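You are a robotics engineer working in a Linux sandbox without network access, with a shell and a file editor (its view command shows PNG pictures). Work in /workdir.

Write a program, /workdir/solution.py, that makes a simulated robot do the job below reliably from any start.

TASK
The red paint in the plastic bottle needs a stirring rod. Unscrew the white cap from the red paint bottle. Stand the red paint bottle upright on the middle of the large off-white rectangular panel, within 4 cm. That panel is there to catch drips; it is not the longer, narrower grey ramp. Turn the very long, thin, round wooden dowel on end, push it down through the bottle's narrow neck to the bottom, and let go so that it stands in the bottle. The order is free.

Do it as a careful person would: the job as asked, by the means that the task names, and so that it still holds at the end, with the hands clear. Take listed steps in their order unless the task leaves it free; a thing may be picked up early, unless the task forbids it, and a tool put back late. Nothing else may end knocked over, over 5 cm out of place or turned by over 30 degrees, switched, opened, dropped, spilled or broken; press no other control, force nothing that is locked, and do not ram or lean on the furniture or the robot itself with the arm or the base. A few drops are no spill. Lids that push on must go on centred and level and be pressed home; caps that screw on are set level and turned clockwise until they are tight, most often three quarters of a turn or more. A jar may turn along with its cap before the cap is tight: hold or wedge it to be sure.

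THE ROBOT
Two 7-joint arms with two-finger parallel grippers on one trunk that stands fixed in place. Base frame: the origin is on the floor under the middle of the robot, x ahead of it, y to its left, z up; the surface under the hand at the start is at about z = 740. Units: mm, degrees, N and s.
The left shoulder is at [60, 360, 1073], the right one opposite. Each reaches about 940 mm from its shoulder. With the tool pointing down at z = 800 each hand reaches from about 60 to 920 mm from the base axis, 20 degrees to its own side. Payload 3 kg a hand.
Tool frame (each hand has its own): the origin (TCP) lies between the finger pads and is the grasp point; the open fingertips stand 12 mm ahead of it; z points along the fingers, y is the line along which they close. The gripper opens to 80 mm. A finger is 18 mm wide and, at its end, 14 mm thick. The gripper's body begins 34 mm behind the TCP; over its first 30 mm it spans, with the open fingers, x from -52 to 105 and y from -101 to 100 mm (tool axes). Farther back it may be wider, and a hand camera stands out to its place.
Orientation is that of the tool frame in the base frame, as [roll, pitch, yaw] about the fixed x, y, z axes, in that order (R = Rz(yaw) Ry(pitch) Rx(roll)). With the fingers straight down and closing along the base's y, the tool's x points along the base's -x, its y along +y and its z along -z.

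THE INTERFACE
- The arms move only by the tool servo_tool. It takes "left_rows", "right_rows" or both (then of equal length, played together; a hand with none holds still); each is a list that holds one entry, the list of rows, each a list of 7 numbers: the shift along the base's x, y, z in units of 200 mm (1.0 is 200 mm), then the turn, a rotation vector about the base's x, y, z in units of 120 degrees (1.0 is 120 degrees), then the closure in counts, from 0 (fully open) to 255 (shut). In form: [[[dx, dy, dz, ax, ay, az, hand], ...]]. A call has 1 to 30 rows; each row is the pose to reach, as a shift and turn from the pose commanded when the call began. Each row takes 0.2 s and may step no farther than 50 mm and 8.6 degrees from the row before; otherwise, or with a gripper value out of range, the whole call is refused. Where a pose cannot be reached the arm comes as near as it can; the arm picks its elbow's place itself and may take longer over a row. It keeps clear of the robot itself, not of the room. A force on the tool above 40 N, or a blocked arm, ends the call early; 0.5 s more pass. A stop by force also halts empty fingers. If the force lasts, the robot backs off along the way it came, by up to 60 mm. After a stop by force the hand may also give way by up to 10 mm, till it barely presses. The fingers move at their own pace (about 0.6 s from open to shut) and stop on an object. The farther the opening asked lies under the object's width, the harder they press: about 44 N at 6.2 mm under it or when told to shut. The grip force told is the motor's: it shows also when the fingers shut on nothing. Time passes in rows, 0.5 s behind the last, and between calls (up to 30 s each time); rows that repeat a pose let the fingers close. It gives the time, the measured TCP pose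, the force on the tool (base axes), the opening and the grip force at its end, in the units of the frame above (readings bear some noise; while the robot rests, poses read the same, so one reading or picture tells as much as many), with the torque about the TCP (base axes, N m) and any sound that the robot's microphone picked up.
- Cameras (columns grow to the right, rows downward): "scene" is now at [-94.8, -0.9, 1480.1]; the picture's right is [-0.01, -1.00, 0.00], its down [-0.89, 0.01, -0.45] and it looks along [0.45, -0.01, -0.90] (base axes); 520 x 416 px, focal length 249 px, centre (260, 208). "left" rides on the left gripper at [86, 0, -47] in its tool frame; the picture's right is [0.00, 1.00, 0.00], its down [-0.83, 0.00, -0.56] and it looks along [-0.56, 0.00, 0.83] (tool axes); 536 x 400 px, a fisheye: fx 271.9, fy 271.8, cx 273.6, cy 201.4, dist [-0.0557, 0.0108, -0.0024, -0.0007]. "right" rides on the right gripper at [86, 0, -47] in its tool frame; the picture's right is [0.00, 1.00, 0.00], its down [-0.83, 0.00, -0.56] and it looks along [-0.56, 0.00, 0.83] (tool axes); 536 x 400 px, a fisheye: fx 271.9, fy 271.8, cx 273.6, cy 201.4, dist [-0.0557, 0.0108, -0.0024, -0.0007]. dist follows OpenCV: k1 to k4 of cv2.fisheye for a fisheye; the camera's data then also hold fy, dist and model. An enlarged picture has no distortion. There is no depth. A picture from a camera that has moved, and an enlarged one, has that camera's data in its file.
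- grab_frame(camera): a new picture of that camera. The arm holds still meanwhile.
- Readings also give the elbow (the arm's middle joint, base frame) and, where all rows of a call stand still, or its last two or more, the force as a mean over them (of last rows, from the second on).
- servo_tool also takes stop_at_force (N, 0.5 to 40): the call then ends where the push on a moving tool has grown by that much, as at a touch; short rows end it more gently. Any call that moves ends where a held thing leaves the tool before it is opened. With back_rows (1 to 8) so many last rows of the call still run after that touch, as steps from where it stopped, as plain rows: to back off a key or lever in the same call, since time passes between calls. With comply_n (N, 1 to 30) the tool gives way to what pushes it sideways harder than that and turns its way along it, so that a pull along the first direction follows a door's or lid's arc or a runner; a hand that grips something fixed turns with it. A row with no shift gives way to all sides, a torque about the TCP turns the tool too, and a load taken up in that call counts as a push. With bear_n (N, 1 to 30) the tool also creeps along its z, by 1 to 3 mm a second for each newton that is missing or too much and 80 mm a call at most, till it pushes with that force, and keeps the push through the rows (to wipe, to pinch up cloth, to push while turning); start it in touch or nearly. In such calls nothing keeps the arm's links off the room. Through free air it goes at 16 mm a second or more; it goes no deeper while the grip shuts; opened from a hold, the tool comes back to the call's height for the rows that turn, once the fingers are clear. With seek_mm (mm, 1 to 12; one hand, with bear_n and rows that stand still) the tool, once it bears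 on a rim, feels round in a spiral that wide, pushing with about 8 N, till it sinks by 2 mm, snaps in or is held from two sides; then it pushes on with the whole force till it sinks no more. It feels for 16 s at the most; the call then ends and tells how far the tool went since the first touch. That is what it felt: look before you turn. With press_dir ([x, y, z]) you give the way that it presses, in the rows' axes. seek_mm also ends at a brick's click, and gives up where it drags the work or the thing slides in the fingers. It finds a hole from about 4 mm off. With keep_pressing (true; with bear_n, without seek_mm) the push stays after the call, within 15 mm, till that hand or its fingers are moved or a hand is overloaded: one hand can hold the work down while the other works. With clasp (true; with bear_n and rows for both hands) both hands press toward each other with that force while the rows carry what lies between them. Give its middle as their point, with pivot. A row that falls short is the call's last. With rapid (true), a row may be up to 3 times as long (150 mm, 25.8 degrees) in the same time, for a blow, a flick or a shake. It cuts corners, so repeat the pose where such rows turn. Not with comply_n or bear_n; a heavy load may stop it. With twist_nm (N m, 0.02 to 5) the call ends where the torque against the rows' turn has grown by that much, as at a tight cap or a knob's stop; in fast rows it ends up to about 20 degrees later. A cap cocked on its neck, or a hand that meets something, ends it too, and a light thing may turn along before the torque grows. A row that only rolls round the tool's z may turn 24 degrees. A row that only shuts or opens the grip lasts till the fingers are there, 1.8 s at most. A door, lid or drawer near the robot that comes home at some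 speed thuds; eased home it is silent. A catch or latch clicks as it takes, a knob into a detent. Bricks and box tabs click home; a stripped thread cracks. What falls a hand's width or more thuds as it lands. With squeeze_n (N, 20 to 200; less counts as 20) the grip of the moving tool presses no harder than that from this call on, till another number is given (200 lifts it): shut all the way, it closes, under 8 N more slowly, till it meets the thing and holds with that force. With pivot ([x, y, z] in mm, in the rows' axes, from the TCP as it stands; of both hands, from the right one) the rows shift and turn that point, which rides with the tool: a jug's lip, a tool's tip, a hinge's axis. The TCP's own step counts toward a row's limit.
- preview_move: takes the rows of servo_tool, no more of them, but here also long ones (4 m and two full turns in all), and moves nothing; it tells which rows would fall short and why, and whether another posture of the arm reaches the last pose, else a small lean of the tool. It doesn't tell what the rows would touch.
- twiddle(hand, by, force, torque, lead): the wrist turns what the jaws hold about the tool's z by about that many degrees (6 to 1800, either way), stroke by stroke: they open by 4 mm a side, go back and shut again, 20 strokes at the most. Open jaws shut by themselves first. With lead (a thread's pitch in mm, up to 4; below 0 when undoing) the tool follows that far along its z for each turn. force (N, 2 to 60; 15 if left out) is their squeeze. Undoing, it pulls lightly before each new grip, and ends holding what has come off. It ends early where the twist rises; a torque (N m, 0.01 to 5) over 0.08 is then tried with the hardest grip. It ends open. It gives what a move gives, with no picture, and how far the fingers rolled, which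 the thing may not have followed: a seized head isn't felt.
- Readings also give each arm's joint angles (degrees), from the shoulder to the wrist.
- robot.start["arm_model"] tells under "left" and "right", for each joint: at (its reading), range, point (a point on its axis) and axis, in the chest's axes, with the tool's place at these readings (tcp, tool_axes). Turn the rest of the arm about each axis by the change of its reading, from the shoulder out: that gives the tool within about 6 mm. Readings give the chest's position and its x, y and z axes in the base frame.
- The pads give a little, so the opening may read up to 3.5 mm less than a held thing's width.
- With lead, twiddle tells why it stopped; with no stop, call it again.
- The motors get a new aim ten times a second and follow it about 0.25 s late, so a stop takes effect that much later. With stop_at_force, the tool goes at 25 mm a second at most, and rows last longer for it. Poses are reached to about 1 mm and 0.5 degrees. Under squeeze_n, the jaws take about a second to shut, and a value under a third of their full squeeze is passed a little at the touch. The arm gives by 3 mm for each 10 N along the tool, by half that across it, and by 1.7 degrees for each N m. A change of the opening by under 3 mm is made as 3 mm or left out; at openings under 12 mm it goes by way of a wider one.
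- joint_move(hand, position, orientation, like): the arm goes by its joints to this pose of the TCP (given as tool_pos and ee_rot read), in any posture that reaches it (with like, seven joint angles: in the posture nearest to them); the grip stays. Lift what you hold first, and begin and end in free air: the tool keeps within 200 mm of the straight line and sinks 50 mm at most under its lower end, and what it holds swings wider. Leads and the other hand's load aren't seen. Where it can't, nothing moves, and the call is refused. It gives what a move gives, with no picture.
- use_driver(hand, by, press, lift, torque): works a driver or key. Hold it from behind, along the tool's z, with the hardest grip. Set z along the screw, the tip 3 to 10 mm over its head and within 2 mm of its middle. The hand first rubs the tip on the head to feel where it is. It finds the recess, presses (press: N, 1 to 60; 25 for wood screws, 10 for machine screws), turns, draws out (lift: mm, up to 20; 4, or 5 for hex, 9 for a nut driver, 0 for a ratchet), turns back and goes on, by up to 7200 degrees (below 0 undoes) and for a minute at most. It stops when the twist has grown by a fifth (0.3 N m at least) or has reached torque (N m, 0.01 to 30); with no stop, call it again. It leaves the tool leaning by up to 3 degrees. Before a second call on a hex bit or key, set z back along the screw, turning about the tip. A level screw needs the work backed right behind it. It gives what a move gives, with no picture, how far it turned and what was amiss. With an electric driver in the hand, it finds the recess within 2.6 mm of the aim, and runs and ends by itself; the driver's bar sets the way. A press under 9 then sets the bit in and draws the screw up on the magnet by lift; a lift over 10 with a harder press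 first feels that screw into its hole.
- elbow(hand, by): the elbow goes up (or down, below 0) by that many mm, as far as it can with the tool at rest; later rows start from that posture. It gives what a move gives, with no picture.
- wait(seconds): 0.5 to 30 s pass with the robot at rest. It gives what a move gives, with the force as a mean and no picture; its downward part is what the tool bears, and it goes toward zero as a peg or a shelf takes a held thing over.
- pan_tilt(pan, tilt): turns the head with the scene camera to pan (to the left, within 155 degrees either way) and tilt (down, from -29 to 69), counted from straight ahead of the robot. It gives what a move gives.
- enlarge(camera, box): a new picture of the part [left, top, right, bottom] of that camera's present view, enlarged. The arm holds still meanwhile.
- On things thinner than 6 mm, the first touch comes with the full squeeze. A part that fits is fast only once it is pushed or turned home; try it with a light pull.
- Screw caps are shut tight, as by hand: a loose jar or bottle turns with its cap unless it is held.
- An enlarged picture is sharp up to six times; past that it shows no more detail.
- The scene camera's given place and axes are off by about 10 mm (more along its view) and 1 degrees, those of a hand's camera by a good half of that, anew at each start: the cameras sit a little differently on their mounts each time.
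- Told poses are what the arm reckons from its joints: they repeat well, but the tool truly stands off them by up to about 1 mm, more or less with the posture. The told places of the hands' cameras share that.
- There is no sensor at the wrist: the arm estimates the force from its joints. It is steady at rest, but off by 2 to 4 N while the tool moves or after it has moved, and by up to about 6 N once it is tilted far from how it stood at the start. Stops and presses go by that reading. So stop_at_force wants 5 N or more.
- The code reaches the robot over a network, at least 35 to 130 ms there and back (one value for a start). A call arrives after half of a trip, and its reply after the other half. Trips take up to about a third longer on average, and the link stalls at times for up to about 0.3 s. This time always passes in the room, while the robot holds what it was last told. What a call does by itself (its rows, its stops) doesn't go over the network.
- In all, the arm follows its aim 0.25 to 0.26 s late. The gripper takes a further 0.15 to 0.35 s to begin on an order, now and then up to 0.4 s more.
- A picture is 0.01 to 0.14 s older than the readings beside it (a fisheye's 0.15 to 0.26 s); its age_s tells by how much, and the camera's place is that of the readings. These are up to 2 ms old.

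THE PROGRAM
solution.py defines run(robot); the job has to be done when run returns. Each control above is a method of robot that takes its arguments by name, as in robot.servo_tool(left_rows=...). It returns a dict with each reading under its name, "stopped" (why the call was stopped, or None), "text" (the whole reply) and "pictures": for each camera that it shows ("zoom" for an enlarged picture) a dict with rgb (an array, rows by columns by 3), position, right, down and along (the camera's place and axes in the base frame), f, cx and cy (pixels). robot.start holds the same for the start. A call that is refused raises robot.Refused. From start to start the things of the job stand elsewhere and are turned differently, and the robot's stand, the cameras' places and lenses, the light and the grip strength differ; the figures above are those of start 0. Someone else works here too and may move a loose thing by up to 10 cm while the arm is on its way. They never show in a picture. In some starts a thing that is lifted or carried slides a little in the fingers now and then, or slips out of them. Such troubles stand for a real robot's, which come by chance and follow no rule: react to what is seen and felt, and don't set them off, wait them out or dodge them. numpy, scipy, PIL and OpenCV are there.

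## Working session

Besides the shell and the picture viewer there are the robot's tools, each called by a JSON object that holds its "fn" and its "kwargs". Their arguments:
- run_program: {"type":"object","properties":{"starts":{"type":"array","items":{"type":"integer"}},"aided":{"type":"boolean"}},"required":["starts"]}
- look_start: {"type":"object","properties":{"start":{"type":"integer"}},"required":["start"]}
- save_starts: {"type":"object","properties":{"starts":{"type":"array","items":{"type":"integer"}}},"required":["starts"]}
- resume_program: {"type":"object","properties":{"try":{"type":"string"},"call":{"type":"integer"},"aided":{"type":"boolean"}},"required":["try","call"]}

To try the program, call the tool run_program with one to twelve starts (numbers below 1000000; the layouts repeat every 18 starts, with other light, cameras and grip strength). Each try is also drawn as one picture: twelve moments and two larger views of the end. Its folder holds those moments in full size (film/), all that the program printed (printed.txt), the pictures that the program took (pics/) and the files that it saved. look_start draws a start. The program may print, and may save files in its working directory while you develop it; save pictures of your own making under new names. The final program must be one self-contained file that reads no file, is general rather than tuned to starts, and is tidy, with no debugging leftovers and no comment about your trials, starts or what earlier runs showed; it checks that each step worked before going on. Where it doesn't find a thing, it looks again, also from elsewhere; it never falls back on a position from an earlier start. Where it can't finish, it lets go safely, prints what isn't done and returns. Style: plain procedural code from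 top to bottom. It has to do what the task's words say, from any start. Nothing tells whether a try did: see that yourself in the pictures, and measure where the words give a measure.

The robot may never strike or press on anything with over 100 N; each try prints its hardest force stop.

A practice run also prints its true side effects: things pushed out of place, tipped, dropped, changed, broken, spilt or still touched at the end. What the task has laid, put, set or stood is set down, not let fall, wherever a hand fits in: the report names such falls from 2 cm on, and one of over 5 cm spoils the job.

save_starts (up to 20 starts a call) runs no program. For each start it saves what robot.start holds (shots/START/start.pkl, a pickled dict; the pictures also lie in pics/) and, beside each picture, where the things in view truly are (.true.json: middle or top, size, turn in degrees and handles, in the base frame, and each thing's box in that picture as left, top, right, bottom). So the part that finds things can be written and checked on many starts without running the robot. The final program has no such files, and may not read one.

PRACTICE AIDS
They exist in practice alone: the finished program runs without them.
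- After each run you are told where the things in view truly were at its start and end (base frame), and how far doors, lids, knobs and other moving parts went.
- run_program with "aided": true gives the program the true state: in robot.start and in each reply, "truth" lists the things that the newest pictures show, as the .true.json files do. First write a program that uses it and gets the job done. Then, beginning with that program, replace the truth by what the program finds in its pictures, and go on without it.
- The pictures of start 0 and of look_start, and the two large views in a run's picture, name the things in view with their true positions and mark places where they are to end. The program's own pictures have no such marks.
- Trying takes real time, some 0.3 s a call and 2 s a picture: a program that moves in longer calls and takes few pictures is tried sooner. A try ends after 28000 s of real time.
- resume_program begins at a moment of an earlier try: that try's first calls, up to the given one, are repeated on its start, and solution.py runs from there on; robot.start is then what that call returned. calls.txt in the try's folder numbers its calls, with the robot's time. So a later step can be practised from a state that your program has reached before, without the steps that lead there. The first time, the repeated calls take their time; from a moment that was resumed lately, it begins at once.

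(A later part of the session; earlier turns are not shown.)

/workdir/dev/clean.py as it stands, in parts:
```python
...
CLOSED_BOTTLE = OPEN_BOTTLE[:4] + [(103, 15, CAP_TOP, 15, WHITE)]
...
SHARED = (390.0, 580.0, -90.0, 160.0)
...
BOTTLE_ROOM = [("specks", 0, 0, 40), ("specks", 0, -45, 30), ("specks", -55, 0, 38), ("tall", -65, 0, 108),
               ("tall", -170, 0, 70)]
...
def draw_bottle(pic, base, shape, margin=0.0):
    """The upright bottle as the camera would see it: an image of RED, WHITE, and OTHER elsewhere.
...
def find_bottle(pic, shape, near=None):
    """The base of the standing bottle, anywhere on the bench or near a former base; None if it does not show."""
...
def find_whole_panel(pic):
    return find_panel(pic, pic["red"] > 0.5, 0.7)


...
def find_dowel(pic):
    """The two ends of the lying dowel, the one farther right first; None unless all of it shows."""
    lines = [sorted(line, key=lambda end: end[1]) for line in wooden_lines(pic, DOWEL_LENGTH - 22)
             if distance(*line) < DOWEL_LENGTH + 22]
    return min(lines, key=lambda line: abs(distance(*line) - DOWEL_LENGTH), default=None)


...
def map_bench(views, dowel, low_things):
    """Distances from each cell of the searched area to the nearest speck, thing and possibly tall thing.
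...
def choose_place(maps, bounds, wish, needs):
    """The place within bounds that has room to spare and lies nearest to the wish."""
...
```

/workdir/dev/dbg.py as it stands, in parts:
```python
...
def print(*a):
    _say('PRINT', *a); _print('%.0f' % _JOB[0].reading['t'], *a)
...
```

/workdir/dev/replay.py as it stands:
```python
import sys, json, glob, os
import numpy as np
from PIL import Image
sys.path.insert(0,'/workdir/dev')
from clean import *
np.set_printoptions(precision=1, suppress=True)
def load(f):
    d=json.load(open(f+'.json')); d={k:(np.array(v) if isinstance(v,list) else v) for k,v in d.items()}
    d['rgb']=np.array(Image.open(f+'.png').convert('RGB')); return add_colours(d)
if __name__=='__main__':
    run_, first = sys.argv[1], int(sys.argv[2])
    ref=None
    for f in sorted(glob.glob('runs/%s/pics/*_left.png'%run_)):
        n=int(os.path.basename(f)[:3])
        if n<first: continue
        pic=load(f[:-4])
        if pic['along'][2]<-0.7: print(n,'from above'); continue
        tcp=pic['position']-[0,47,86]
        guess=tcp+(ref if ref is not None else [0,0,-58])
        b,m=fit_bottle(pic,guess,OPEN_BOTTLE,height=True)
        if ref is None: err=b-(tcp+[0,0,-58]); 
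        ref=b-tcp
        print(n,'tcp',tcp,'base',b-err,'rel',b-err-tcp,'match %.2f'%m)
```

{"fn": "run_program", "kwargs": {"starts": [500,501,502,503,504,505,506,507,508,509,510,511]}}

```text
start 500: the program ran to its end; ended at 272 s after 165 calls; force stops 0; side effects: none; picture: runs/032_start500/film.png
truly, at the start (base frame, mm): red paint bottle middle [540.0, 173.0, 806.0], turned 45.0 degrees; spare floor panel middle [508.0, 571.0, 744.0], turned 123.0 degrees; wooden dowel middle [450.0, -172.0, 742.0], turned -30.0 degrees; lid middle [540.0, 173.0, 862.0], turned 45.0 degrees; model skip middle [680.0, 55.0, 763.0], turned 0.0 degrees
truly, at the end (base frame, mm): red paint bottle middle [501.0, 571.0, 814.0], turned 45.0 degrees; spare floor panel middle [508.0, 571.0, 744.0], turned 123.0 degrees; wooden dowel middle [500.0, 578.0, 892.0], turned -178.0 degrees; lid middle [439.0, -65.0, 754.0], turned -70.0 degrees; model skip middle [680.0, 55.0, 763.0], turned 0.0 degrees; spare wheel middle [670.0, -195.0, 751.0], turned -90.0 degrees; model timber middle [735.0, -88.0, 747.0], turned -85.0 degrees; model timber middle [750.0, -110.0, 747.0], turned -86.0 degrees; model timber middle [760.0, -25.0, 747.0], turned -104.0 degrees
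truly, parts that move: near cab door turns from 0 (shut) to 80 (open) degrees: 0 at the start, 0 to 0 on the way, 0 at the end; far cab door turns from 0 (shut) to 80 (open) degrees: 0 at the start, 0 to 0 on the way, 0 at the end; truck front wheels turns from 0 (shut) to 360 (open) degrees: -0 at the start, -0 to -0 on the way, -0 at the end; drill switch turns from 0 (shut) to 24 (open) degrees: -0 at the start, -0 to -0 on the way, -0 at the end
The open bottle stands on the panel with the dowel in it.

start 501: the program ran to its end; ended at 263 s after 160 calls; force stops 0; side effects: none; picture: runs/032_start501/film.png
truly, at the start (base frame, mm): red paint bottle middle [630.0, -131.0, 806.0], turned 89.0 degrees; spare floor panel middle [464.0, 434.0, 744.0], turned -110.0 degrees; wooden dowel middle [500.0, -272.0, 742.0], turned -30.0 degrees; lid middle [630.0, -131.0, 862.0], turned 89.0 degrees; near cab door middle [425.0, -595.0, 899.0], turned to 0.0 degrees (shut 0.0, open 80.0); far cab door middle [599.0, -595.0, 899.0], turned to 0.0 degrees (shut 0.0, open 80.0)
truly, at the end (base frame, mm): red paint bottle middle [463.0, 435.0, 814.0], turned 92.0 degrees; spare floor panel middle [464.0, 434.0, 744.0], turned -110.0 degrees; wooden dowel middle [469.0, 435.0, 892.0], turned 179.0 degrees; lid middle [480.0, -70.0, 754.0], turned -28.0 degrees; model skip middle [730.0, -45.0, 763.0], turned 0.0 degrees
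truly, parts that move: near cab door turns from 0 (shut) to 80 (open) degrees: 0 at the start, 0 to 0 on the way, 0 at the end; far cab door turns from 0 (shut) to 80 (open) degrees: 0 at the start, 0 to 0 on the way, 0 at the end; truck front wheels turns from 0 (shut) to 360 (open) degrees: -0 at the start, -0 to -0 on the way, -0 at the end
The open bottle stands on the panel with the dowel in it.

start 502: the program ran to its end; ended at 244 s after 150 calls; force stops 0; side effects: none; picture: runs/032_start502/film.png
truly, at the start (base frame, mm): red paint bottle middle [441.0, 38.0, 806.0], turned 60.0 degrees; spare floor panel middle [475.0, 386.0, 744.0], turned -82.0 degrees; wooden dowel middle [450.0, -222.0, 742.0], turned -30.0 degrees; lid middle [441.0, 38.0, 862.0], turned 60.0 degrees; spare wheel middle [670.0, -245.0, 751.0], turned -90.0 degrees; model timber middle [735.0, -138.0, 747.0], turned -85.0 degrees; model timber middle [750.0, -160.0, 747.0], turned -86.0 degrees; model timber middle [760.0, -75.0, 747.0], turned -104.0 degrees; model skip middle [680.0, 5.0, 763.0], turned 0.0 degrees; model pallet middle [775.0, -255.0, 745.0], turned -99.0 degrees; green battery middle [680.0, -350.0, 750.0], turned -86.0 degrees
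truly, at the end (base frame, mm): red paint bottle middle [468.0, 381.0, 814.0], turned 59.0 degrees; spare floor panel middle [475.0, 386.0, 744.0], turned -82.0 degrees; wooden dowel middle [466.0, 375.0, 892.0], turned 179.0 degrees; lid middle [459.0, -69.0, 754.0], turned -57.0 degrees; model skip middle [680.0, 5.0, 763.0], turned 0.0 degrees; spare wheel middle [670.0, -245.0, 751.0], turned -90.0 degrees; model timber middle [735.0, -138.0, 747.0], turned -85.0 degrees; model timber middle [760.0, -75.0, 747.0], turned -104.0 degrees
truly, parts that move: near cab door turns from 0 (shut) to 80 (open) degrees: 0 at the start, 0 to 0 on the way, 0 at the end; far cab door turns from 0 (shut) to 80 (open) degrees: 0 at the start, 0 to 0 on the way, 0 at the end; truck front wheels turns from 0 (shut) to 360 (open) degrees: -0 at the start, -0 to -0 on the way, -0 at the end
The open bottle stands on the panel with the dowel in it.

start 503: the program ran to its end; ended at 247 s after 153 calls; force stops 0; side effects: none; picture: runs/032_start503/film.png
truly, at the start (base frame, mm): red paint bottle middle [582.0, 156.0, 806.0], turned -97.0 degrees; spare floor panel middle [410.0, 251.0, 744.0], turned -82.0 degrees; wooden dowel middle [450.0, -172.0, 742.0], turned -30.0 degrees; lid middle [582.0, 156.0, 862.0], turned -97.0 degrees; model skip middle [680.0, 55.0, 763.0], turned 0.0 degrees; spare wheel middle [670.0, -195.0, 751.0], turned -90.0 degrees; model timber middle [735.0, -88.0, 747.0], turned -85.0 degrees; model timber middle [750.0, -110.0, 747.0], turned -86.0 degrees; model timber middle [760.0, -25.0, 747.0], turned -104.0 degrees
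truly, at the end (base frame, mm): red paint bottle middle [404.0, 245.0, 814.0], turned -99.0 degrees; spare floor panel middle [410.0, 251.0, 744.0], turned -82.0 degrees; wooden dowel middle [404.0, 252.0, 892.0], turned 179.0 degrees; lid middle [426.0, -65.0, 754.0], turned 146.0 degrees; model skip middle [680.0, 55.0, 763.0], turned 0.0 degrees; spare wheel middle [670.0, -195.0, 751.0], turned -90.0 degrees; model timber middle [735.0, -88.0, 747.0], turned -85.0 degrees; model timber middle [750.0, -110.0, 747.0], turned -86.0 degrees; model timber middle [760.0, -25.0, 747.0], turned -104.0 degrees
truly, parts that move: near cab door turns from 0 (shut) to 80 (open) degrees: 0 at the start, 0 to 0 on the way, 0 at the end; far cab door turns from 0 (shut) to 80 (open) degrees: 0 at the start, 0 to 0 on the way, 0 at the end; truck front wheels turns from 0 (shut) to 360 (open) degrees: -0 at the start, -0 to -0 on the way, -0 at the end
The open bottle stands on the panel with the dowel in it.

start 504: the program ran to its end; ended at 246 s after 158 calls; force stops 0; side effects: none; picture: runs/032_start504/film.png
truly, at the start (base frame, mm): red paint bottle middle [396.0, 56.0, 806.0], turned -92.0 degrees; spare floor panel middle [472.0, 371.0, 744.0], turned -19.0 degrees; wooden dowel middle [450.0, -222.0, 742.0], turned -30.0 degrees; lid middle [396.0, 56.0, 862.0], turned -92.0 degrees
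truly, at the end (base frame, mm): red paint bottle middle [467.0, 373.0, 814.0], turned -100.0 degrees; spare floor panel middle [472.0, 371.0, 744.0], turned -19.0 degrees; wooden dowel middle [468.0, 367.0, 892.0], turned -180.0 degrees; lid middle [444.0, -73.0, 754.0], turned 147.0 degrees; model skip middle [680.0, 5.0, 763.0], turned 0.0 degrees; spare wheel middle [670.0, -245.0, 751.0], turned -90.0 degrees; model timber middle [735.0, -138.0, 747.0], turned -85.0 degrees; model timber middle [760.0, -75.0, 747.0], turned -104.0 degrees; model timber middle [750.0, -160.0, 747.0], turned -86.0 degrees
truly, parts that move: near cab door turns from 0 (shut) to 80 (open) degrees: 0 at the start, 0 to 0 on the way, 0 at the end; far cab door turns from 0 (shut) to 80 (open) degrees: 0 at the start, 0 to 0 on the way, 0 at the end; truck front wheels turns from 0 (shut) to 360 (open) degrees: -0 at the start, -0 to -0 on the way, -0 at the end
The open bottle stands on the panel with the dowel in it.

start 505: the program ran to its end; ended at 5 s after 6 calls; force stops 0; side effects: none; picture: runs/032_start505/film.png
truly, at the start (base frame, mm): red paint bottle middle [334.0, -14.0, 806.0], turned 152.0 degrees; spare floor panel middle [465.0, 433.0, 744.0], turned -65.0 degrees; wooden dowel middle [400.0, -222.0, 742.0], turned -30.0 degrees; lid middle [334.0, -14.0, 862.0], turned 152.0 degrees; model skip middle [630.0, 5.0, 763.0], turned 0.0 degrees; paint brush middle [714.0, 291.0, 745.0], turned 5.0 degrees; spare wheel middle [620.0, -245.0, 751.0], turned -90.0 degrees
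truly, at the end (base frame, mm): red paint bottle middle [334.0, -14.0, 806.0], turned 152.0 degrees; spare floor panel middle [465.0, 433.0, 744.0], turned -65.0 degrees; wooden dowel middle [400.0, -222.0, 742.0], turned -30.0 degrees; lid middle [334.0, -14.0, 862.0], turned 152.0 degrees
Setback: there is no clear place on the bench.
Setback: there is no clear place on the bench.
Not done: finding the things, taking hold of the bottle, taking off the cap, standing the dowel in the bottle, standing the bottle on the panel.

start 506: the program ran to its end; ended at 225 s after 135 calls; force stops 0; side effects: none; picture: runs/032_start506/film.png
truly, at the start (base frame, mm): red paint bottle middle [481.0, 37.0, 806.0], turned -3.0 degrees; spare floor panel middle [492.0, 364.0, 744.0], turned -66.0 degrees; wooden dowel middle [450.0, -222.0, 742.0], turned -30.0 degrees; lid middle [481.0, 37.0, 862.0], turned -3.0 degrees; spare wheel middle [670.0, -245.0, 751.0], turned -90.0 degrees; paint brush middle [764.0, 291.0, 745.0], turned 5.0 degrees
truly, at the end (base frame, mm): red paint bottle middle [494.0, 357.0, 814.0], turned -3.0 degrees; spare floor panel middle [492.0, 364.0, 744.0], turned -66.0 degrees; wooden dowel middle [494.0, 363.0, 892.0], turned 180.0 degrees; lid middle [457.0, -72.0, 754.0], turned -117.0 degrees; model skip middle [680.0, 5.0, 763.0], turned 0.0 degrees; spare wheel middle [670.0, -245.0, 751.0], turned -90.0 degrees; model timber middle [735.0, -138.0, 747.0], turned -85.0 degrees; model timber middle [760.0, -75.0, 747.0], turned -104.0 degrees; model timber middle [750.0, -160.0, 747.0], turned -86.0 degrees
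truly, parts that move: near cab door turns from 0 (shut) to 80 (open) degrees: 0 at the start, 0 to 0 on the way, 0 at the end; far cab door turns from 0 (shut) to 80 (open) degrees: 0 at the start, 0 to 0 on the way, 0 at the end; truck front wheels turns from 0 (shut) to 360 (open) degrees: -0 at the start, -0 to -0 on the way, -0 at the end
The open bottle stands on the panel with the dowel in it.

start 507: the program ran to its end; ended at 259 s after 155 calls; force stops 0; side effects: none; picture: runs/032_start507/film.png
truly, at the start (base frame, mm): red paint bottle middle [401.0, 151.0, 806.0], turned 121.0 degrees; spare floor panel middle [465.0, 431.0, 744.0], turned -24.0 degrees; wooden dowel middle [450.0, -172.0, 742.0], turned -30.0 degrees; lid middle [401.0, 151.0, 862.0], turned 121.0 degrees; model skip middle [680.0, 55.0, 763.0], turned 0.0 degrees; model timber middle [735.0, -88.0, 747.0], turned -85.0 degrees; model timber middle [760.0, -25.0, 747.0], turned -104.0 degrees; model timber middle [750.0, -110.0, 747.0], turned -86.0 degrees; cup of nuts middle [805.0, 65.0, 770.0], turned -90.0 degrees; spare wheel middle [670.0, -195.0, 751.0], turned -90.0 degrees; model pallet middle [775.0, -205.0, 745.0], turned -99.0 degrees; blue model drum middle [895.0, -100.0, 771.0], turned -90.0 degrees; blue model drum middle [908.0, -58.0, 771.0], turned -20.0 degrees; yellow duster middle [773.0, 206.0, 740.0], its own corners [[673.0, 310.0, 741.0], [667.0, 112.0, 741.0], [866.0, 106.0, 742.0], [872.0, 303.0, 741.0]], 100% lying open
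truly, at the end (base frame, mm): red paint bottle middle [460.0, 430.0, 814.0], turned 122.0 degrees; spare floor panel middle [465.0, 431.0, 744.0], turned -24.0 degrees; wooden dowel middle [466.0, 430.0, 892.0], turned -178.0 degrees; lid middle [425.0, -72.0, 754.0], turned 6.0 degrees; model skip middle [680.0, 55.0, 763.0], turned 0.0 degrees; spare wheel middle [670.0, -195.0, 751.0], turned -90.0 degrees; model timber middle [735.0, -88.0, 747.0], turned -85.0 degrees; model timber middle [750.0, -110.0, 747.0], turned -86.0 degrees; model timber middle [760.0, -25.0, 747.0], turned -104.0 degrees
truly, parts that move: near cab door turns from 0 (shut) to 80 (open) degrees: 0 at the start, 0 to 0 on the way, 0 at the end; far cab door turns from 0 (shut) to 80 (open) degrees: 0 at the start, 0 to 0 on the way, 0 at the end; truck front wheels turns from 0 (shut) to 360 (open) degrees: -0 at the start, -0 to -0 on the way, -0 at the end
The open bottle stands on the panel with the dowel in it.

start 508: the program ran to its end; ended at 250 s after 164 calls; force stops 0; side effects: none; picture: runs/032_start508/film.png
truly, at the start (base frame, mm): red paint bottle middle [567.0, -95.0, 806.0], turned 23.0 degrees; spare floor panel middle [435.0, 119.0, 744.0], turned -74.0 degrees; wooden dowel middle [450.0, -272.0, 742.0], turned -30.0 degrees; far cab door middle [549.0, -595.0, 899.0], turned to 0.0 degrees (shut 0.0, open 80.0); paint brush middle [764.0, 241.0, 745.0], turned 5.0 degrees; near cab door middle [375.0, -595.0, 899.0], turned to 0.0 degrees (shut 0.0, open 80.0); paint stirrer middle [791.0, 284.0, 744.0], turned -10.0 degrees; yellow duster middle [773.0, 106.0, 740.0], its own corners [[673.0, 210.0, 741.0], [667.0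, 12.0, 741.0], [866.0, 6.0, 742.0], [872.0, 203.0, 741.0]], 100% lying open; lid middle [567.0, -95.0, 862.0], turned 23.0 degrees; paint pot middle [895.0, 290.0, 763.0], turned -90.0 degrees; mixing cup middle [870.0, 380.0, 770.0], turned -90.0 degrees; model truck middle [462.0, -807.0, 885.0], turned -90.0 degrees; model skip middle [680.0, -45.0, 763.0], turned 0.0 degrees; cup of nuts middle [805.0, -35.0, 770.0], turned -90.0 degrees; spare wheel middle [670.0, -295.0, 751.0], turned -90.0 degrees; green battery middle [680.0, -400.0, 750.0], turned -86.0 degrees
truly, at the end (base frame, mm): red paint bottle middle [440.0, 117.0, 814.0], turned 20.0 degrees; spare floor panel middle [435.0, 119.0, 744.0], turned -74.0 degrees; wooden dowel middle [433.0, 118.0, 892.0], turned 171.0 degrees; lid middle [427.0, -178.0, 754.0], turned -86.0 degrees; stray screw middle [632.0, -107.0, 742.0], turned -106.0 degrees; model skip middle [680.0, -45.0, 763.0], turned 0.0 degrees; spare wheel middle [670.0, -295.0, 751.0], turned -90.0 degrees; model timber middle [735.0, -188.0, 747.0], turned -85.0 degrees; model timber middle [750.0, -210.0, 747.0], turned -86.0 degrees; model timber middle [760.0, -125.0, 747.0], turned -104.0 degrees
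truly, parts that move: far cab door turns from 0 (shut) to 80 (open) degrees: 0 at the start, 0 to 0 on the way, 0 at the end; near cab door turns from 0 (shut) to 80 (open) degrees: 0 at the start, 0 to 0 on the way, 0 at the end; truck front wheels turns from 0 (shut) to 360 (open) degrees: -0 at the start, -0 to -0 on the way, -0 at the end
The open bottle stands on the panel with the dowel in it.

start 509: the program ran to its end; ended at 237 s after 149 calls; force stops 0; side effects: none; picture: runs/032_start509/film.png
truly, at the start (base frame, mm): red paint bottle middle [412.0, 50.0, 806.0], turned 3.0 degrees; spare floor panel middle [476.0, 311.0, 744.0], turned 21.0 degrees; wooden dowel middle [450.0, -222.0, 742.0], turned -30.0 degrees; lid middle [412.0, 50.0, 862.0], turned 3.0 degrees; spare wheel middle [670.0, -245.0, 751.0], turned -90.0 degrees; model skip middle [680.0, 5.0, 763.0], turned 0.0 degrees; model timber middle [735.0, -138.0, 747.0], turned -85.0 degrees; model timber middle [750.0, -160.0, 747.0], turned -86.0 degrees; green battery middle [680.0, -350.0, 750.0], turned -86.0 degrees; far cab door middle [549.0, -545.0, 899.0], turned to 0.0 degrees (shut 0.0, open 80.0)
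truly, at the end (base frame, mm): red paint bottle middle [479.0, 312.0, 814.0], turned 7.0 degrees; spare floor panel middle [476.0, 311.0, 744.0], turned 21.0 degrees; wooden dowel middle [480.0, 318.0, 892.0], turned -179.0 degrees; lid middle [461.0, -69.0, 754.0], turned -112.0 degrees; model skip middle [680.0, 5.0, 763.0], turned 0.0 degrees; spare wheel middle [670.0, -245.0, 751.0], turned -90.0 degrees; model timber middle [735.0, -138.0, 747.0], turned -85.0 degrees; model timber middle [760.0, -75.0, 747.0], turned -104.0 degrees; model timber middle [750.0, -160.0, 747.0], turned -86.0 degrees
truly, parts that move: far cab door turns from 0 (shut) to 80 (open) degrees: 0 at the start, 0 to 0 on the way, 0 at the end; near cab door turns from 0 (shut) to 80 (open) degrees: 0 at the start, 0 to 0 on the way, 0 at the end; truck front wheels turns from 0 (shut) to 360 (open) degrees: -0 at the start, -0 to -0 on the way, -0 at the end
The open bottle stands on the panel with the dowel in it.

start 510: the program ran to its end; ended at 255 s after 156 calls; force stops 0; side effects: none; picture: runs/032_start510/film.png
truly, at the start (base frame, mm): red paint bottle middle [568.0, 34.0, 806.0], turned -50.0 degrees; spare floor panel middle [455.0, 440.0, 744.0], turned 146.0 degrees; wooden dowel middle [450.0, -272.0, 742.0], turned -30.0 degrees; lid middle [568.0, 34.0, 862.0], turned -50.0 degrees; paint brush middle [764.0, 241.0, 745.0], turned 5.0 degrees; spare wheel middle [670.0, -295.0, 751.0], turned -90.0 degrees
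truly, at the end (base frame, mm): red paint bottle middle [454.0, 434.0, 814.0], turned -49.0 degrees; spare floor panel middle [455.0, 440.0, 744.0], turned 146.0 degrees; wooden dowel middle [461.0, 433.0, 892.0], turned 179.0 degrees; lid middle [460.0, -70.0, 754.0], turned -164.0 degrees; model skip middle [680.0, -45.0, 763.0], turned 0.0 degrees; model timber middle [735.0, -188.0, 747.0], turned -85.0 degrees; model timber middle [760.0, -125.0, 747.0], turned -104.0 degrees
truly, parts that move: near cab door turns from 0 (shut) to 80 (open) degrees: 0 at the start, 0 to 0 on the way, 0 at the end; far cab door turns from 0 (shut) to 80 (open) degrees: 0 at the start, 0 to 0 on the way, 0 at the end; truck front wheels turns from 0 (shut) to 360 (open) degrees: -0 at the start, -0 to -0 on the way, -0 at the end
The open bottle stands on the panel with the dowel in it.

start 511: the program ran to its end; ended at 266 s after 159 calls; force stops 0; side effects: none; picture: runs/032_start511/film.png
truly, at the start (base frame, mm): red paint bottle middle [454.0, 20.0, 806.0], turned -114.0 degrees; spare floor panel middle [496.0, 521.0, 744.0], turned -42.0 degrees; wooden dowel middle [500.0, -172.0, 742.0], turned -30.0 degrees; lid middle [454.0, 20.0, 862.0], turned -114.0 degrees; far cab door middle [599.0, -495.0, 899.0], turned to 0.0 degrees (shut 0.0, open 80.0); spare wheel middle [720.0, -195.0, 751.0], turned -90.0 degrees; near cab door middle [425.0, -495.0, 899.0], turned to 0.0 degrees (shut 0.0, open 80.0)
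truly, at the end (base frame, mm): red paint bottle middle [487.0, 526.0, 814.0], turned -113.0 degrees; spare floor panel middle [496.0, 521.0, 744.0], turned -42.0 degrees; wooden dowel middle [487.0, 532.0, 892.0], turned -176.0 degrees; lid middle [477.0, -66.0, 754.0], turned 130.0 degrees; model skip middle [730.0, 55.0, 763.0], turned 0.0 degrees; spare wheel middle [720.0, -195.0, 751.0], turned -90.0 degrees; model timber middle [785.0, -88.0, 747.0], turned -85.0 degrees
truly, parts that move: far cab door turns from 0 (shut) to 80 (open) degrees: 0 at the start, 0 to 0 on the way, 0 at the end; near cab door turns from 0 (shut) to 80 (open) degrees: 0 at the start, 0 to 0 on the way, 0 at the end; truck front wheels turns from 0 (shut) to 360 (open) degrees: -0 at the start, -0 to -0 on the way, -0 at the end
The open bottle stands on the panel with the dowel in it.
```

```bash
cd /workdir; ls runs/032_start505/pics; cat > dev/t11.py <<'EOF'
import sys, glob, os
sys.path.insert(0,'/workdir/dev')
import clean
from replay import *
d=sys.argv[1]
L=sorted(glob.glob(d+'/pics/*_left.png')); R=sorted(glob.glob(d+'/pics/*_right.png'))
print(L[:3],R[:3])
def first_high(F):
    for f in F:
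        if not os.path.basename(f).startswith('000'): return load(f[:-4])
left,right=first_high(L),first_high(R)
views=[]
for pic in (left,right):
    b=find_bottle(pic,CLOSED_BOTTLE); print('bottle',b)
    views.append((pic,0 if b is None else draw_bottle(pic,b,CLOSED_BOTTLE,margin=7)))
    rgb=pic['smooth']; r,g,bb=np.moveaxis(rgb,-1,0); v=rgb.mean(2)
    dull=(pic['seen']>0)&(r<1.5*bb+4)&(bb<1.2*r+4)&(v<75)
    print('bench',np.median(v[dull]),np.median(rgb[dull],0))
panel=find_whole_panel(left) or find_whole_panel(right); dw=find_dowel(right); print(panel,dw)
maps=map_bench(views,dw,[(panel[0],120)])
top=np.hstack([left['rgb'],right['rgb']])
mid=np.hstack([np.dstack([p['bare']*255]*3).astype(np.uint8) for p in (left,right)])
m=np.dstack([(maps[k]==0)*255 for k in ('specks','things','tall')]).astype(np.uint8)[::-1,::-1]
m=cv2.resize(m,(1072,int(m.shape[0]*1072/m.shape[1])),interpolation=cv2.INTER_NEAREST)
Image.fromarray(np.vstack([np.clip(top*1.6,0,255).astype(np.uint8),mid[:270],m])).save('pics/x.png')
try: print(choose_place(maps,SHARED,(480,40),BOTTLE_ROOM))
except Setback as e: print(e)
EOF
python3 dev/t11.py runs/032_start505
```

```text
000_left.json
000_left.png
000_right.json
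000_right.png
000_scene.json
000_scene.png
002_left.json
002_left.png
004_right.json
004_right.png
005_left.json
005_left.png
006_right.json
006_right.png
['runs/032_start505/pics/000_left.png', 'runs/032_start505/pics/002_left.png', 'runs/032_start505/pics/005_left.png'] ['runs/032_start505/pics/000_right.png', 'runs/032_start505/pics/004_right.png', 'runs/032_start505/pics/006_right.png']
bottle [324.7 -21.8 740. ]
bench 27.857159 [29.5 28.5 25.5]
bottle None
bench 31.675714 [36.9 33.3 24.4]
(array([456., 436.]), 116) [array([ 323.7, -348.5]), array([ 465.9, -103.9])]
there is no clear place on the bench
```

View /workdir/pics/x.png

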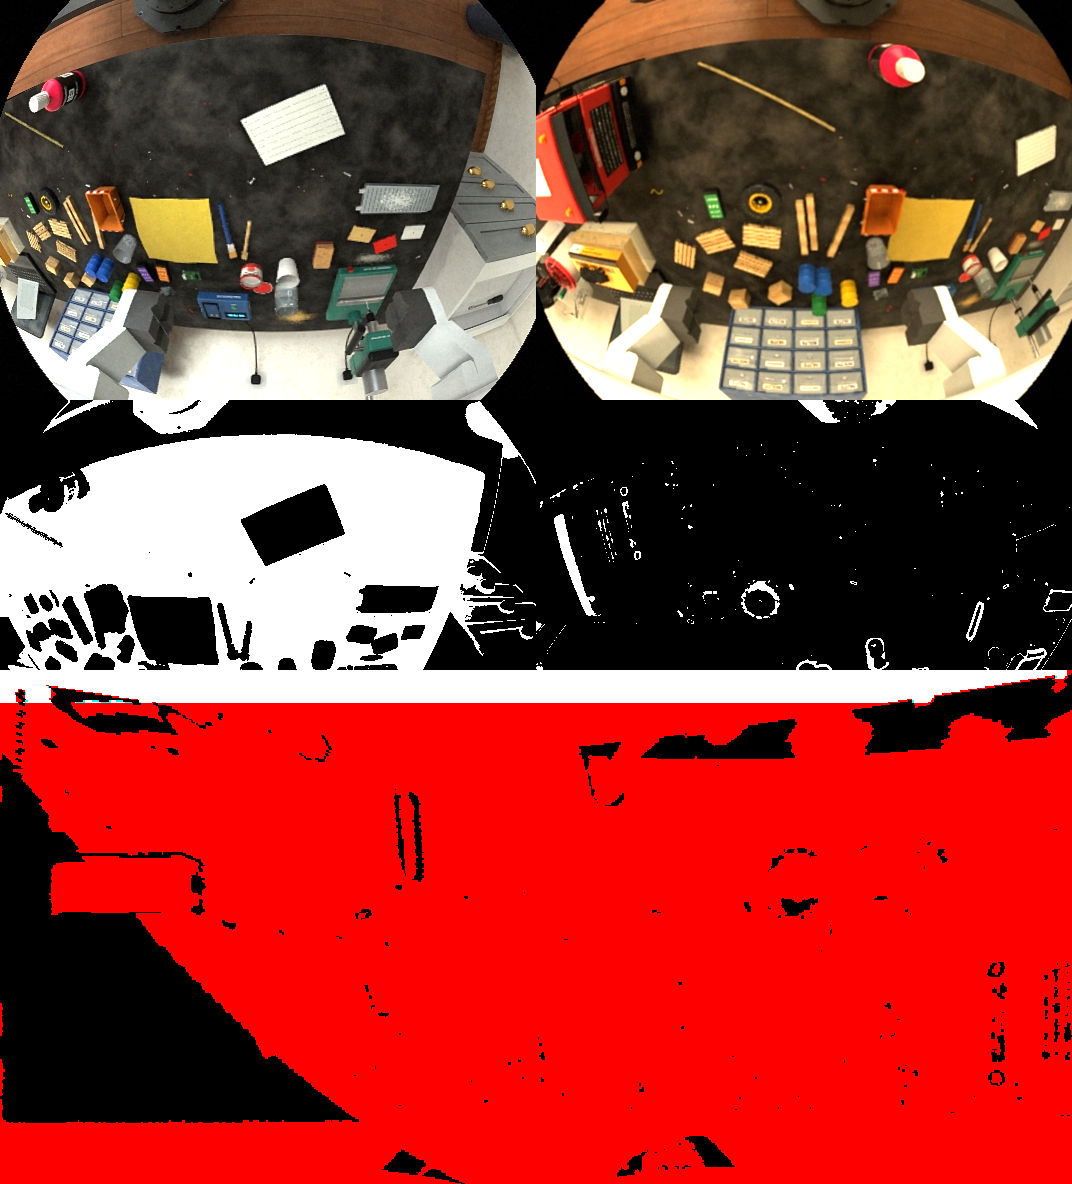

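{"fn": "save_starts", "kwargs": {"starts": [505,10000,10001,10002,10003,10004,10005,10006,10007,10008,10009,10010,10011,10012,10013,10014,10015,10016,10017,10018]}}

```text
shots/505: start.pkl, pics/000_scene.true.json, pics/000_right.true.json, pics/000_left.true.json
shots/10000: start.pkl, pics/000_scene.true.json, pics/000_right.true.json, pics/000_left.true.json
shots/10001: start.pkl, pics/000_scene.true.json, pics/000_right.true.json, pics/000_left.true.json
shots/10002: start.pkl, pics/000_scene.true.json, pics/000_right.true.json, pics/000_left.true.json
shots/10003: start.pkl, pics/000_scene.true.json, pics/000_right.true.json, pics/000_left.true.json
shots/10004: start.pkl, pics/000_scene.true.json, pics/000_right.true.json, pics/000_left.true.json
shots/10005: start.pkl, pics/000_scene.true.json, pics/000_right.true.json, pics/000_left.true.json
shots/10006: start.pkl, pics/000_scene.true.json, pics/000_right.true.json, pics/000_left.true.json
shots/10007: start.pkl, pics/000_scene.true.json, pics/000_right.true.json, pics/000_left.true.json
shots/10008: start.pkl, pics/000_scene.true.json, pics/000_right.true.json, pics/000_left.true.json
shots/10009: start.pkl, pics/000_scene.true.json, pics/000_right.true.json, pics/000_left.true.json
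shots/10010: start.pkl, pics/000_scene.true.json, pics/000_right.true.json, pics/000_left.true.json
shots/10011: start.pkl, pics/000_scene.true.json, pics/000_right.true.json, pics/000_left.true.json
shots/10012: start.pkl, pics/000_scene.true.json, pics/000_right.true.json, pics/000_left.true.json
shots/10013: start.pkl, pics/000_scene.true.json, pics/000_right.true.json, pics/000_left.true.json
shots/10014: start.pkl, pics/000_scene.true.json, pics/000_right.true.json, pics/000_left.true.json
shots/10015: start.pkl, pics/000_scene.true.json, pics/000_right.true.json, pics/000_left.true.json
shots/10016: start.pkl, pics/000_scene.true.json, pics/000_right.true.json, pics/000_left.true.json
shots/10017: start.pkl, pics/000_scene.true.json, pics/000_right.true.json, pics/000_left.true.json
shots/10018: start.pkl, pics/000_scene.true.json, pics/000_right.true.json, pics/000_left.true.json
```

{"fn": "save_starts", "kwargs": {"starts": [10019,10020,10021,10022,10023,10024,10025,10026,10027,10028,10029,10030,10031,10032,10033,10034,10035,10036,10037,10038]}}

```text
shots/10019: start.pkl, pics/000_scene.true.json, pics/000_right.true.json, pics/000_left.true.json
shots/10020: start.pkl, pics/000_scene.true.json, pics/000_right.true.json, pics/000_left.true.json
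shots/10021: start.pkl, pics/000_scene.true.json, pics/000_right.true.json, pics/000_left.true.json
shots/10022: start.pkl, pics/000_scene.true.json, pics/000_right.true.json, pics/000_left.true.json
shots/10023: start.pkl, pics/000_scene.true.json, pics/000_right.true.json, pics/000_left.true.json
shots/10024: start.pkl, pics/000_scene.true.json, pics/000_right.true.json, pics/000_left.true.json
shots/10025: start.pkl, pics/000_scene.true.json, pics/000_right.true.json, pics/000_left.true.json
shots/10026: start.pkl, pics/000_scene.true.json, pics/000_right.true.json, pics/000_left.true.json
shots/10027: start.pkl, pics/000_scene.true.json, pics/000_right.true.json, pics/000_left.true.json
shots/10028: start.pkl, pics/000_scene.true.json, pics/000_right.true.json, pics/000_left.true.json
shots/10029: start.pkl, pics/000_scene.true.json, pics/000_right.true.json, pics/000_left.true.json
shots/10030: start.pkl, pics/000_scene.true.json, pics/000_right.true.json, pics/000_left.true.json
shots/10031: start.pkl, pics/000_scene.true.json, pics/000_right.true.json, pics/000_left.true.json
shots/10032: start.pkl, pics/000_scene.true.json, pics/000_right.true.json, pics/000_left.true.json
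shots/10033: start.pkl, pics/000_scene.true.json, pics/000_right.true.json, pics/000_left.true.json
shots/10034: start.pkl, pics/000_scene.true.json, pics/000_right.true.json, pics/000_left.true.json
shots/10035: start.pkl, pics/000_scene.true.json, pics/000_right.true.json, pics/000_left.true.json
shots/10036: start.pkl, pics/000_scene.true.json, pics/000_right.true.json, pics/000_left.true.json
shots/10037: start.pkl, pics/000_scene.true.json, pics/000_right.true.json, pics/000_left.true.json
shots/10038: start.pkl, pics/000_scene.true.json, pics/000_right.true.json, pics/000_left.true.json
```

{"fn": "save_starts", "kwargs": {"starts": [10039,10040,10041,10042,10043,10044,10045,10046,10047,10048,10049,10050,10051,10052,10053,10054,10055,10056,10057,10058]}}

```text
shots/10039: start.pkl, pics/000_scene.true.json, pics/000_right.true.json, pics/000_left.true.json
shots/10040: start.pkl, pics/000_scene.true.json, pics/000_right.true.json, pics/000_left.true.json
shots/10041: start.pkl, pics/000_scene.true.json, pics/000_right.true.json, pics/000_left.true.json
shots/10042: start.pkl, pics/000_scene.true.json, pics/000_right.true.json, pics/000_left.true.json
shots/10043: start.pkl, pics/000_scene.true.json, pics/000_right.true.json, pics/000_left.true.json
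shots/10044: start.pkl, pics/000_scene.true.json, pics/000_right.true.json, pics/000_left.true.json
shots/10045: start.pkl, pics/000_scene.true.json, pics/000_right.true.json, pics/000_left.true.json
shots/10046: start.pkl, pics/000_scene.true.json, pics/000_right.true.json, pics/000_left.true.json
shots/10047: start.pkl, pics/000_scene.true.json, pics/000_right.true.json, pics/000_left.true.json
shots/10048: start.pkl, pics/000_scene.true.json, pics/000_right.true.json, pics/000_left.true.json
shots/10049: start.pkl, pics/000_scene.true.json, pics/000_right.true.json, pics/000_left.true.json
shots/10050: start.pkl, pics/000_scene.true.json, pics/000_right.true.json, pics/000_left.true.json
shots/10051: start.pkl, pics/000_scene.true.json, pics/000_right.true.json, pics/000_left.true.json
shots/10052: start.pkl, pics/000_scene.true.json, pics/000_right.true.json, pics/000_left.true.json
shots/10053: start.pkl, pics/000_scene.true.json, pics/000_right.true.json, pics/000_left.true.json
shots/10054: start.pkl, pics/000_scene.true.json, pics/000_right.true.json, pics/000_left.true.json
shots/10055: start.pkl, pics/000_scene.true.json, pics/000_right.true.json, pics/000_left.true.json
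shots/10056: start.pkl, pics/000_scene.true.json, pics/000_right.true.json, pics/000_left.true.json
shots/10057: start.pkl, pics/000_scene.true.json, pics/000_right.true.json, pics/000_left.true.json
shots/10058: start.pkl, pics/000_scene.true.json, pics/000_right.true.json, pics/000_left.true.json
```

{"fn": "save_starts", "kwargs": {"starts": [10059,10060,10061,10062,10063,10064,10065,10066,10067,10068,10069,10070,10071,10072,10073,10074,10075,10076,10077,10078]}}

```text
shots/10059: start.pkl, pics/000_scene.true.json, pics/000_right.true.json, pics/000_left.true.json
shots/10060: start.pkl, pics/000_scene.true.json, pics/000_right.true.json, pics/000_left.true.json
shots/10061: start.pkl, pics/000_scene.true.json, pics/000_right.true.json, pics/000_left.true.json
shots/10062: start.pkl, pics/000_scene.true.json, pics/000_right.true.json, pics/000_left.true.json
shots/10063: start.pkl, pics/000_scene.true.json, pics/000_right.true.json, pics/000_left.true.json
shots/10064: start.pkl, pics/000_scene.true.json, pics/000_right.true.json, pics/000_left.true.json
shots/10065: start.pkl, pics/000_scene.true.json, pics/000_right.true.json, pics/000_left.true.json
shots/10066: start.pkl, pics/000_scene.true.json, pics/000_right.true.json, pics/000_left.true.json
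shots/10067: start.pkl, pics/000_scene.true.json, pics/000_right.true.json, pics/000_left.true.json
shots/10068: start.pkl, pics/000_scene.true.json, pics/000_right.true.json, pics/000_left.true.json
shots/10069: start.pkl, pics/000_scene.true.json, pics/000_right.true.json, pics/000_left.true.json
shots/10070: start.pkl, pics/000_scene.true.json, pics/000_right.true.json, pics/000_left.true.json
shots/10071: start.pkl, pics/000_scene.true.json, pics/000_right.true.json, pics/000_left.true.json
shots/10072: start.pkl, pics/000_scene.true.json, pics/000_right.true.json, pics/000_left.true.json
shots/10073: start.pkl, pics/000_scene.true.json, pics/000_right.true.json, pics/000_left.true.json
shots/10074: start.pkl, pics/000_scene.true.json, pics/000_right.true.json, pics/000_left.true.json
shots/10075: start.pkl, pics/000_scene.true.json, pics/000_right.true.json, pics/000_left.true.json
shots/10076: start.pkl, pics/000_scene.true.json, pics/000_right.true.json, pics/000_left.true.json
shots/10077: start.pkl, pics/000_scene.true.json, pics/000_right.true.json, pics/000_left.true.json
shots/10078: start.pkl, pics/000_scene.true.json, pics/000_right.true.json, pics/000_left.true.json
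```

{"fn": "save_starts", "kwargs": {"starts": [10079,10080,10081,10082,10083,10084,10085,10086,10087,10088,10089,10090,10091,10092,10093,10094,10095,10096,10097,10098]}}

```text
shots/10079: start.pkl, pics/000_scene.true.json, pics/000_right.true.json, pics/000_left.true.json
shots/10080: start.pkl, pics/000_scene.true.json, pics/000_right.true.json, pics/000_left.true.json
shots/10081: start.pkl, pics/000_scene.true.json, pics/000_right.true.json, pics/000_left.true.json
shots/10082: start.pkl, pics/000_scene.true.json, pics/000_right.true.json, pics/000_left.true.json
shots/10083: start.pkl, pics/000_scene.true.json, pics/000_right.true.json, pics/000_left.true.json
shots/10084: start.pkl, pics/000_scene.true.json, pics/000_right.true.json, pics/000_left.true.json
shots/10085: start.pkl, pics/000_scene.true.json, pics/000_right.true.json, pics/000_left.true.json
shots/10086: start.pkl, pics/000_scene.true.json, pics/000_right.true.json, pics/000_left.true.json
shots/10087: start.pkl, pics/000_scene.true.json, pics/000_right.true.json, pics/000_left.true.json
shots/10088: start.pkl, pics/000_scene.true.json, pics/000_right.true.json, pics/000_left.true.json
shots/10089: start.pkl, pics/000_scene.true.json, pics/000_right.true.json, pics/000_left.true.json
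shots/10090: start.pkl, pics/000_scene.true.json, pics/000_right.true.json, pics/000_left.true.json
shots/10091: start.pkl, pics/000_scene.true.json, pics/000_right.true.json, pics/000_left.true.json
shots/10092: start.pkl, pics/000_scene.true.json, pics/000_right.true.json, pics/000_left.true.json
shots/10093: start.pkl, pics/000_scene.true.json, pics/000_right.true.json, pics/000_left.true.json
shots/10094: start.pkl, pics/000_scene.true.json, pics/000_right.true.json, pics/000_left.true.json
shots/10095: start.pkl, pics/000_scene.true.json, pics/000_right.true.json, pics/000_left.true.json
shots/10096: start.pkl, pics/000_scene.true.json, pics/000_right.true.json, pics/000_left.true.json
shots/10097: start.pkl, pics/000_scene.true.json, pics/000_right.true.json, pics/000_left.true.json
shots/10098: start.pkl, pics/000_scene.true.json, pics/000_right.true.json, pics/000_left.true.json
```

{"fn": "save_starts", "kwargs": {"starts": [10099,10100,10101,10102,10103,10104,10105,10106,10107,10108,10109,10110,10111,10112,10113,10114,10115,10116,10117,10118]}}

```text
shots/10099: start.pkl, pics/000_scene.true.json, pics/000_right.true.json, pics/000_left.true.json
shots/10100: start.pkl, pics/000_scene.true.json, pics/000_right.true.json, pics/000_left.true.json
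shots/10101: start.pkl, pics/000_scene.true.json, pics/000_right.true.json, pics/000_left.true.json
shots/10102: start.pkl, pics/000_scene.true.json, pics/000_right.true.json, pics/000_left.true.json
shots/10103: start.pkl, pics/000_scene.true.json, pics/000_right.true.json, pics/000_left.true.json
shots/10104: start.pkl, pics/000_scene.true.json, pics/000_right.true.json, pics/000_left.true.json
shots/10105: start.pkl, pics/000_scene.true.json, pics/000_right.true.json, pics/000_left.true.json
shots/10106: start.pkl, pics/000_scene.true.json, pics/000_right.true.json, pics/000_left.true.json
shots/10107: start.pkl, pics/000_scene.true.json, pics/000_right.true.json, pics/000_left.true.json
shots/10108: start.pkl, pics/000_scene.true.json, pics/000_right.true.json, pics/000_left.true.json
shots/10109: start.pkl, pics/000_scene.true.json, pics/000_right.true.json, pics/000_left.true.json
shots/10110: start.pkl, pics/000_scene.true.json, pics/000_right.true.json, pics/000_left.true.json
shots/10111: start.pkl, pics/000_scene.true.json, pics/000_right.true.json, pics/000_left.true.json
shots/10112: start.pkl, pics/000_scene.true.json, pics/000_right.true.json, pics/000_left.true.json
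shots/10113: start.pkl, pics/000_scene.true.json, pics/000_right.true.json, pics/000_left.true.json
shots/10114: start.pkl, pics/000_scene.true.json, pics/000_right.true.json, pics/000_left.true.json
shots/10115: start.pkl, pics/000_scene.true.json, pics/000_right.true.json, pics/000_left.true.json
shots/10116: start.pkl, pics/000_scene.true.json, pics/000_right.true.json, pics/000_left.true.json
shots/10117: start.pkl, pics/000_scene.true.json, pics/000_right.true.json, pics/000_left.true.json
shots/10118: start.pkl, pics/000_scene.true.json, pics/000_right.true.json, pics/000_left.true.json
```

{"fn": "save_starts", "kwargs": {"starts": [10119,10120,10121,10122,10123,10124,10125,10126,10127,10128,10129,10130,10131,10132,10133,10134,10135,10136,10137,10138]}}

```text
shots/10119: start.pkl, pics/000_scene.true.json, pics/000_right.true.json, pics/000_left.true.json
shots/10120: start.pkl, pics/000_scene.true.json, pics/000_right.true.json, pics/000_left.true.json
shots/10121: start.pkl, pics/000_scene.true.json, pics/000_right.true.json, pics/000_left.true.json
shots/10122: start.pkl, pics/000_scene.true.json, pics/000_right.true.json, pics/000_left.true.json
shots/10123: start.pkl, pics/000_scene.true.json, pics/000_right.true.json, pics/000_left.true.json
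shots/10124: start.pkl, pics/000_scene.true.json, pics/000_right.true.json, pics/000_left.true.json
shots/10125: start.pkl, pics/000_scene.true.json, pics/000_right.true.json, pics/000_left.true.json
shots/10126: start.pkl, pics/000_scene.true.json, pics/000_right.true.json, pics/000_left.true.json
shots/10127: start.pkl, pics/000_scene.true.json, pics/000_right.true.json, pics/000_left.true.json
shots/10128: start.pkl, pics/000_scene.true.json, pics/000_right.true.json, pics/000_left.true.json
shots/10129: start.pkl, pics/000_scene.true.json, pics/000_right.true.json, pics/000_left.true.json
shots/10130: start.pkl, pics/000_scene.true.json, pics/000_right.true.json, pics/000_left.true.json
shots/10131: start.pkl, pics/000_scene.true.json, pics/000_right.true.json, pics/000_left.true.json
shots/10132: start.pkl, pics/000_scene.true.json, pics/000_right.true.json, pics/000_left.true.json
shots/10133: start.pkl, pics/000_scene.true.json, pics/000_right.true.json, pics/000_left.true.json
shots/10134: start.pkl, pics/000_scene.true.json, pics/000_right.true.json, pics/000_left.true.json
shots/10135: start.pkl, pics/000_scene.true.json, pics/000_right.true.json, pics/000_left.true.json
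shots/10136: start.pkl, pics/000_scene.true.json, pics/000_right.true.json, pics/000_left.true.json
shots/10137: start.pkl, pics/000_scene.true.json, pics/000_right.true.json, pics/000_left.true.json
shots/10138: start.pkl, pics/000_scene.true.json, pics/000_right.true.json, pics/000_left.true.json
```

{"fn": "save_starts", "kwargs": {"starts": [10139,10140,10141,10142,10143,10144,10145,10146,10147,10148,10149,10150,10151,10152,10153,10154,10155,10156,10157,10158]}}

```text
shots/10139: start.pkl, pics/000_scene.true.json, pics/000_right.true.json, pics/000_left.true.json
shots/10140: start.pkl, pics/000_scene.true.json, pics/000_right.true.json, pics/000_left.true.json
shots/10141: start.pkl, pics/000_scene.true.json, pics/000_right.true.json, pics/000_left.true.json
shots/10142: start.pkl, pics/000_scene.true.json, pics/000_right.true.json, pics/000_left.true.json
shots/10143: start.pkl, pics/000_scene.true.json, pics/000_right.true.json, pics/000_left.true.json
shots/10144: start.pkl, pics/000_scene.true.json, pics/000_right.true.json, pics/000_left.true.json
shots/10145: start.pkl, pics/000_scene.true.json, pics/000_right.true.json, pics/000_left.true.json
shots/10146: start.pkl, pics/000_scene.true.json, pics/000_right.true.json, pics/000_left.true.json
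shots/10147: start.pkl, pics/000_scene.true.json, pics/000_right.true.json, pics/000_left.true.json
shots/10148: start.pkl, pics/000_scene.true.json, pics/000_right.true.json, pics/000_left.true.json
shots/10149: start.pkl, pics/000_scene.true.json, pics/000_right.true.json, pics/000_left.true.json
shots/10150: start.pkl, pics/000_scene.true.json, pics/000_right.true.json, pics/000_left.true.json
shots/10151: start.pkl, pics/000_scene.true.json, pics/000_right.true.json, pics/000_left.true.json
shots/10152: start.pkl, pics/000_scene.true.json, pics/000_right.true.json, pics/000_left.true.json
shots/10153: start.pkl, pics/000_scene.true.json, pics/000_right.true.json, pics/000_left.true.json
shots/10154: start.pkl, pics/000_scene.true.json, pics/000_right.true.json, pics/000_left.true.json
shots/10155: start.pkl, pics/000_scene.true.json, pics/000_right.true.json, pics/000_left.true.json
shots/10156: start.pkl, pics/000_scene.true.json, pics/000_right.true.json, pics/000_left.true.json
shots/10157: start.pkl, pics/000_scene.true.json, pics/000_right.true.json, pics/000_left.true.json
shots/10158: start.pkl, pics/000_scene.true.json, pics/000_right.true.json, pics/000_left.true.json
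```

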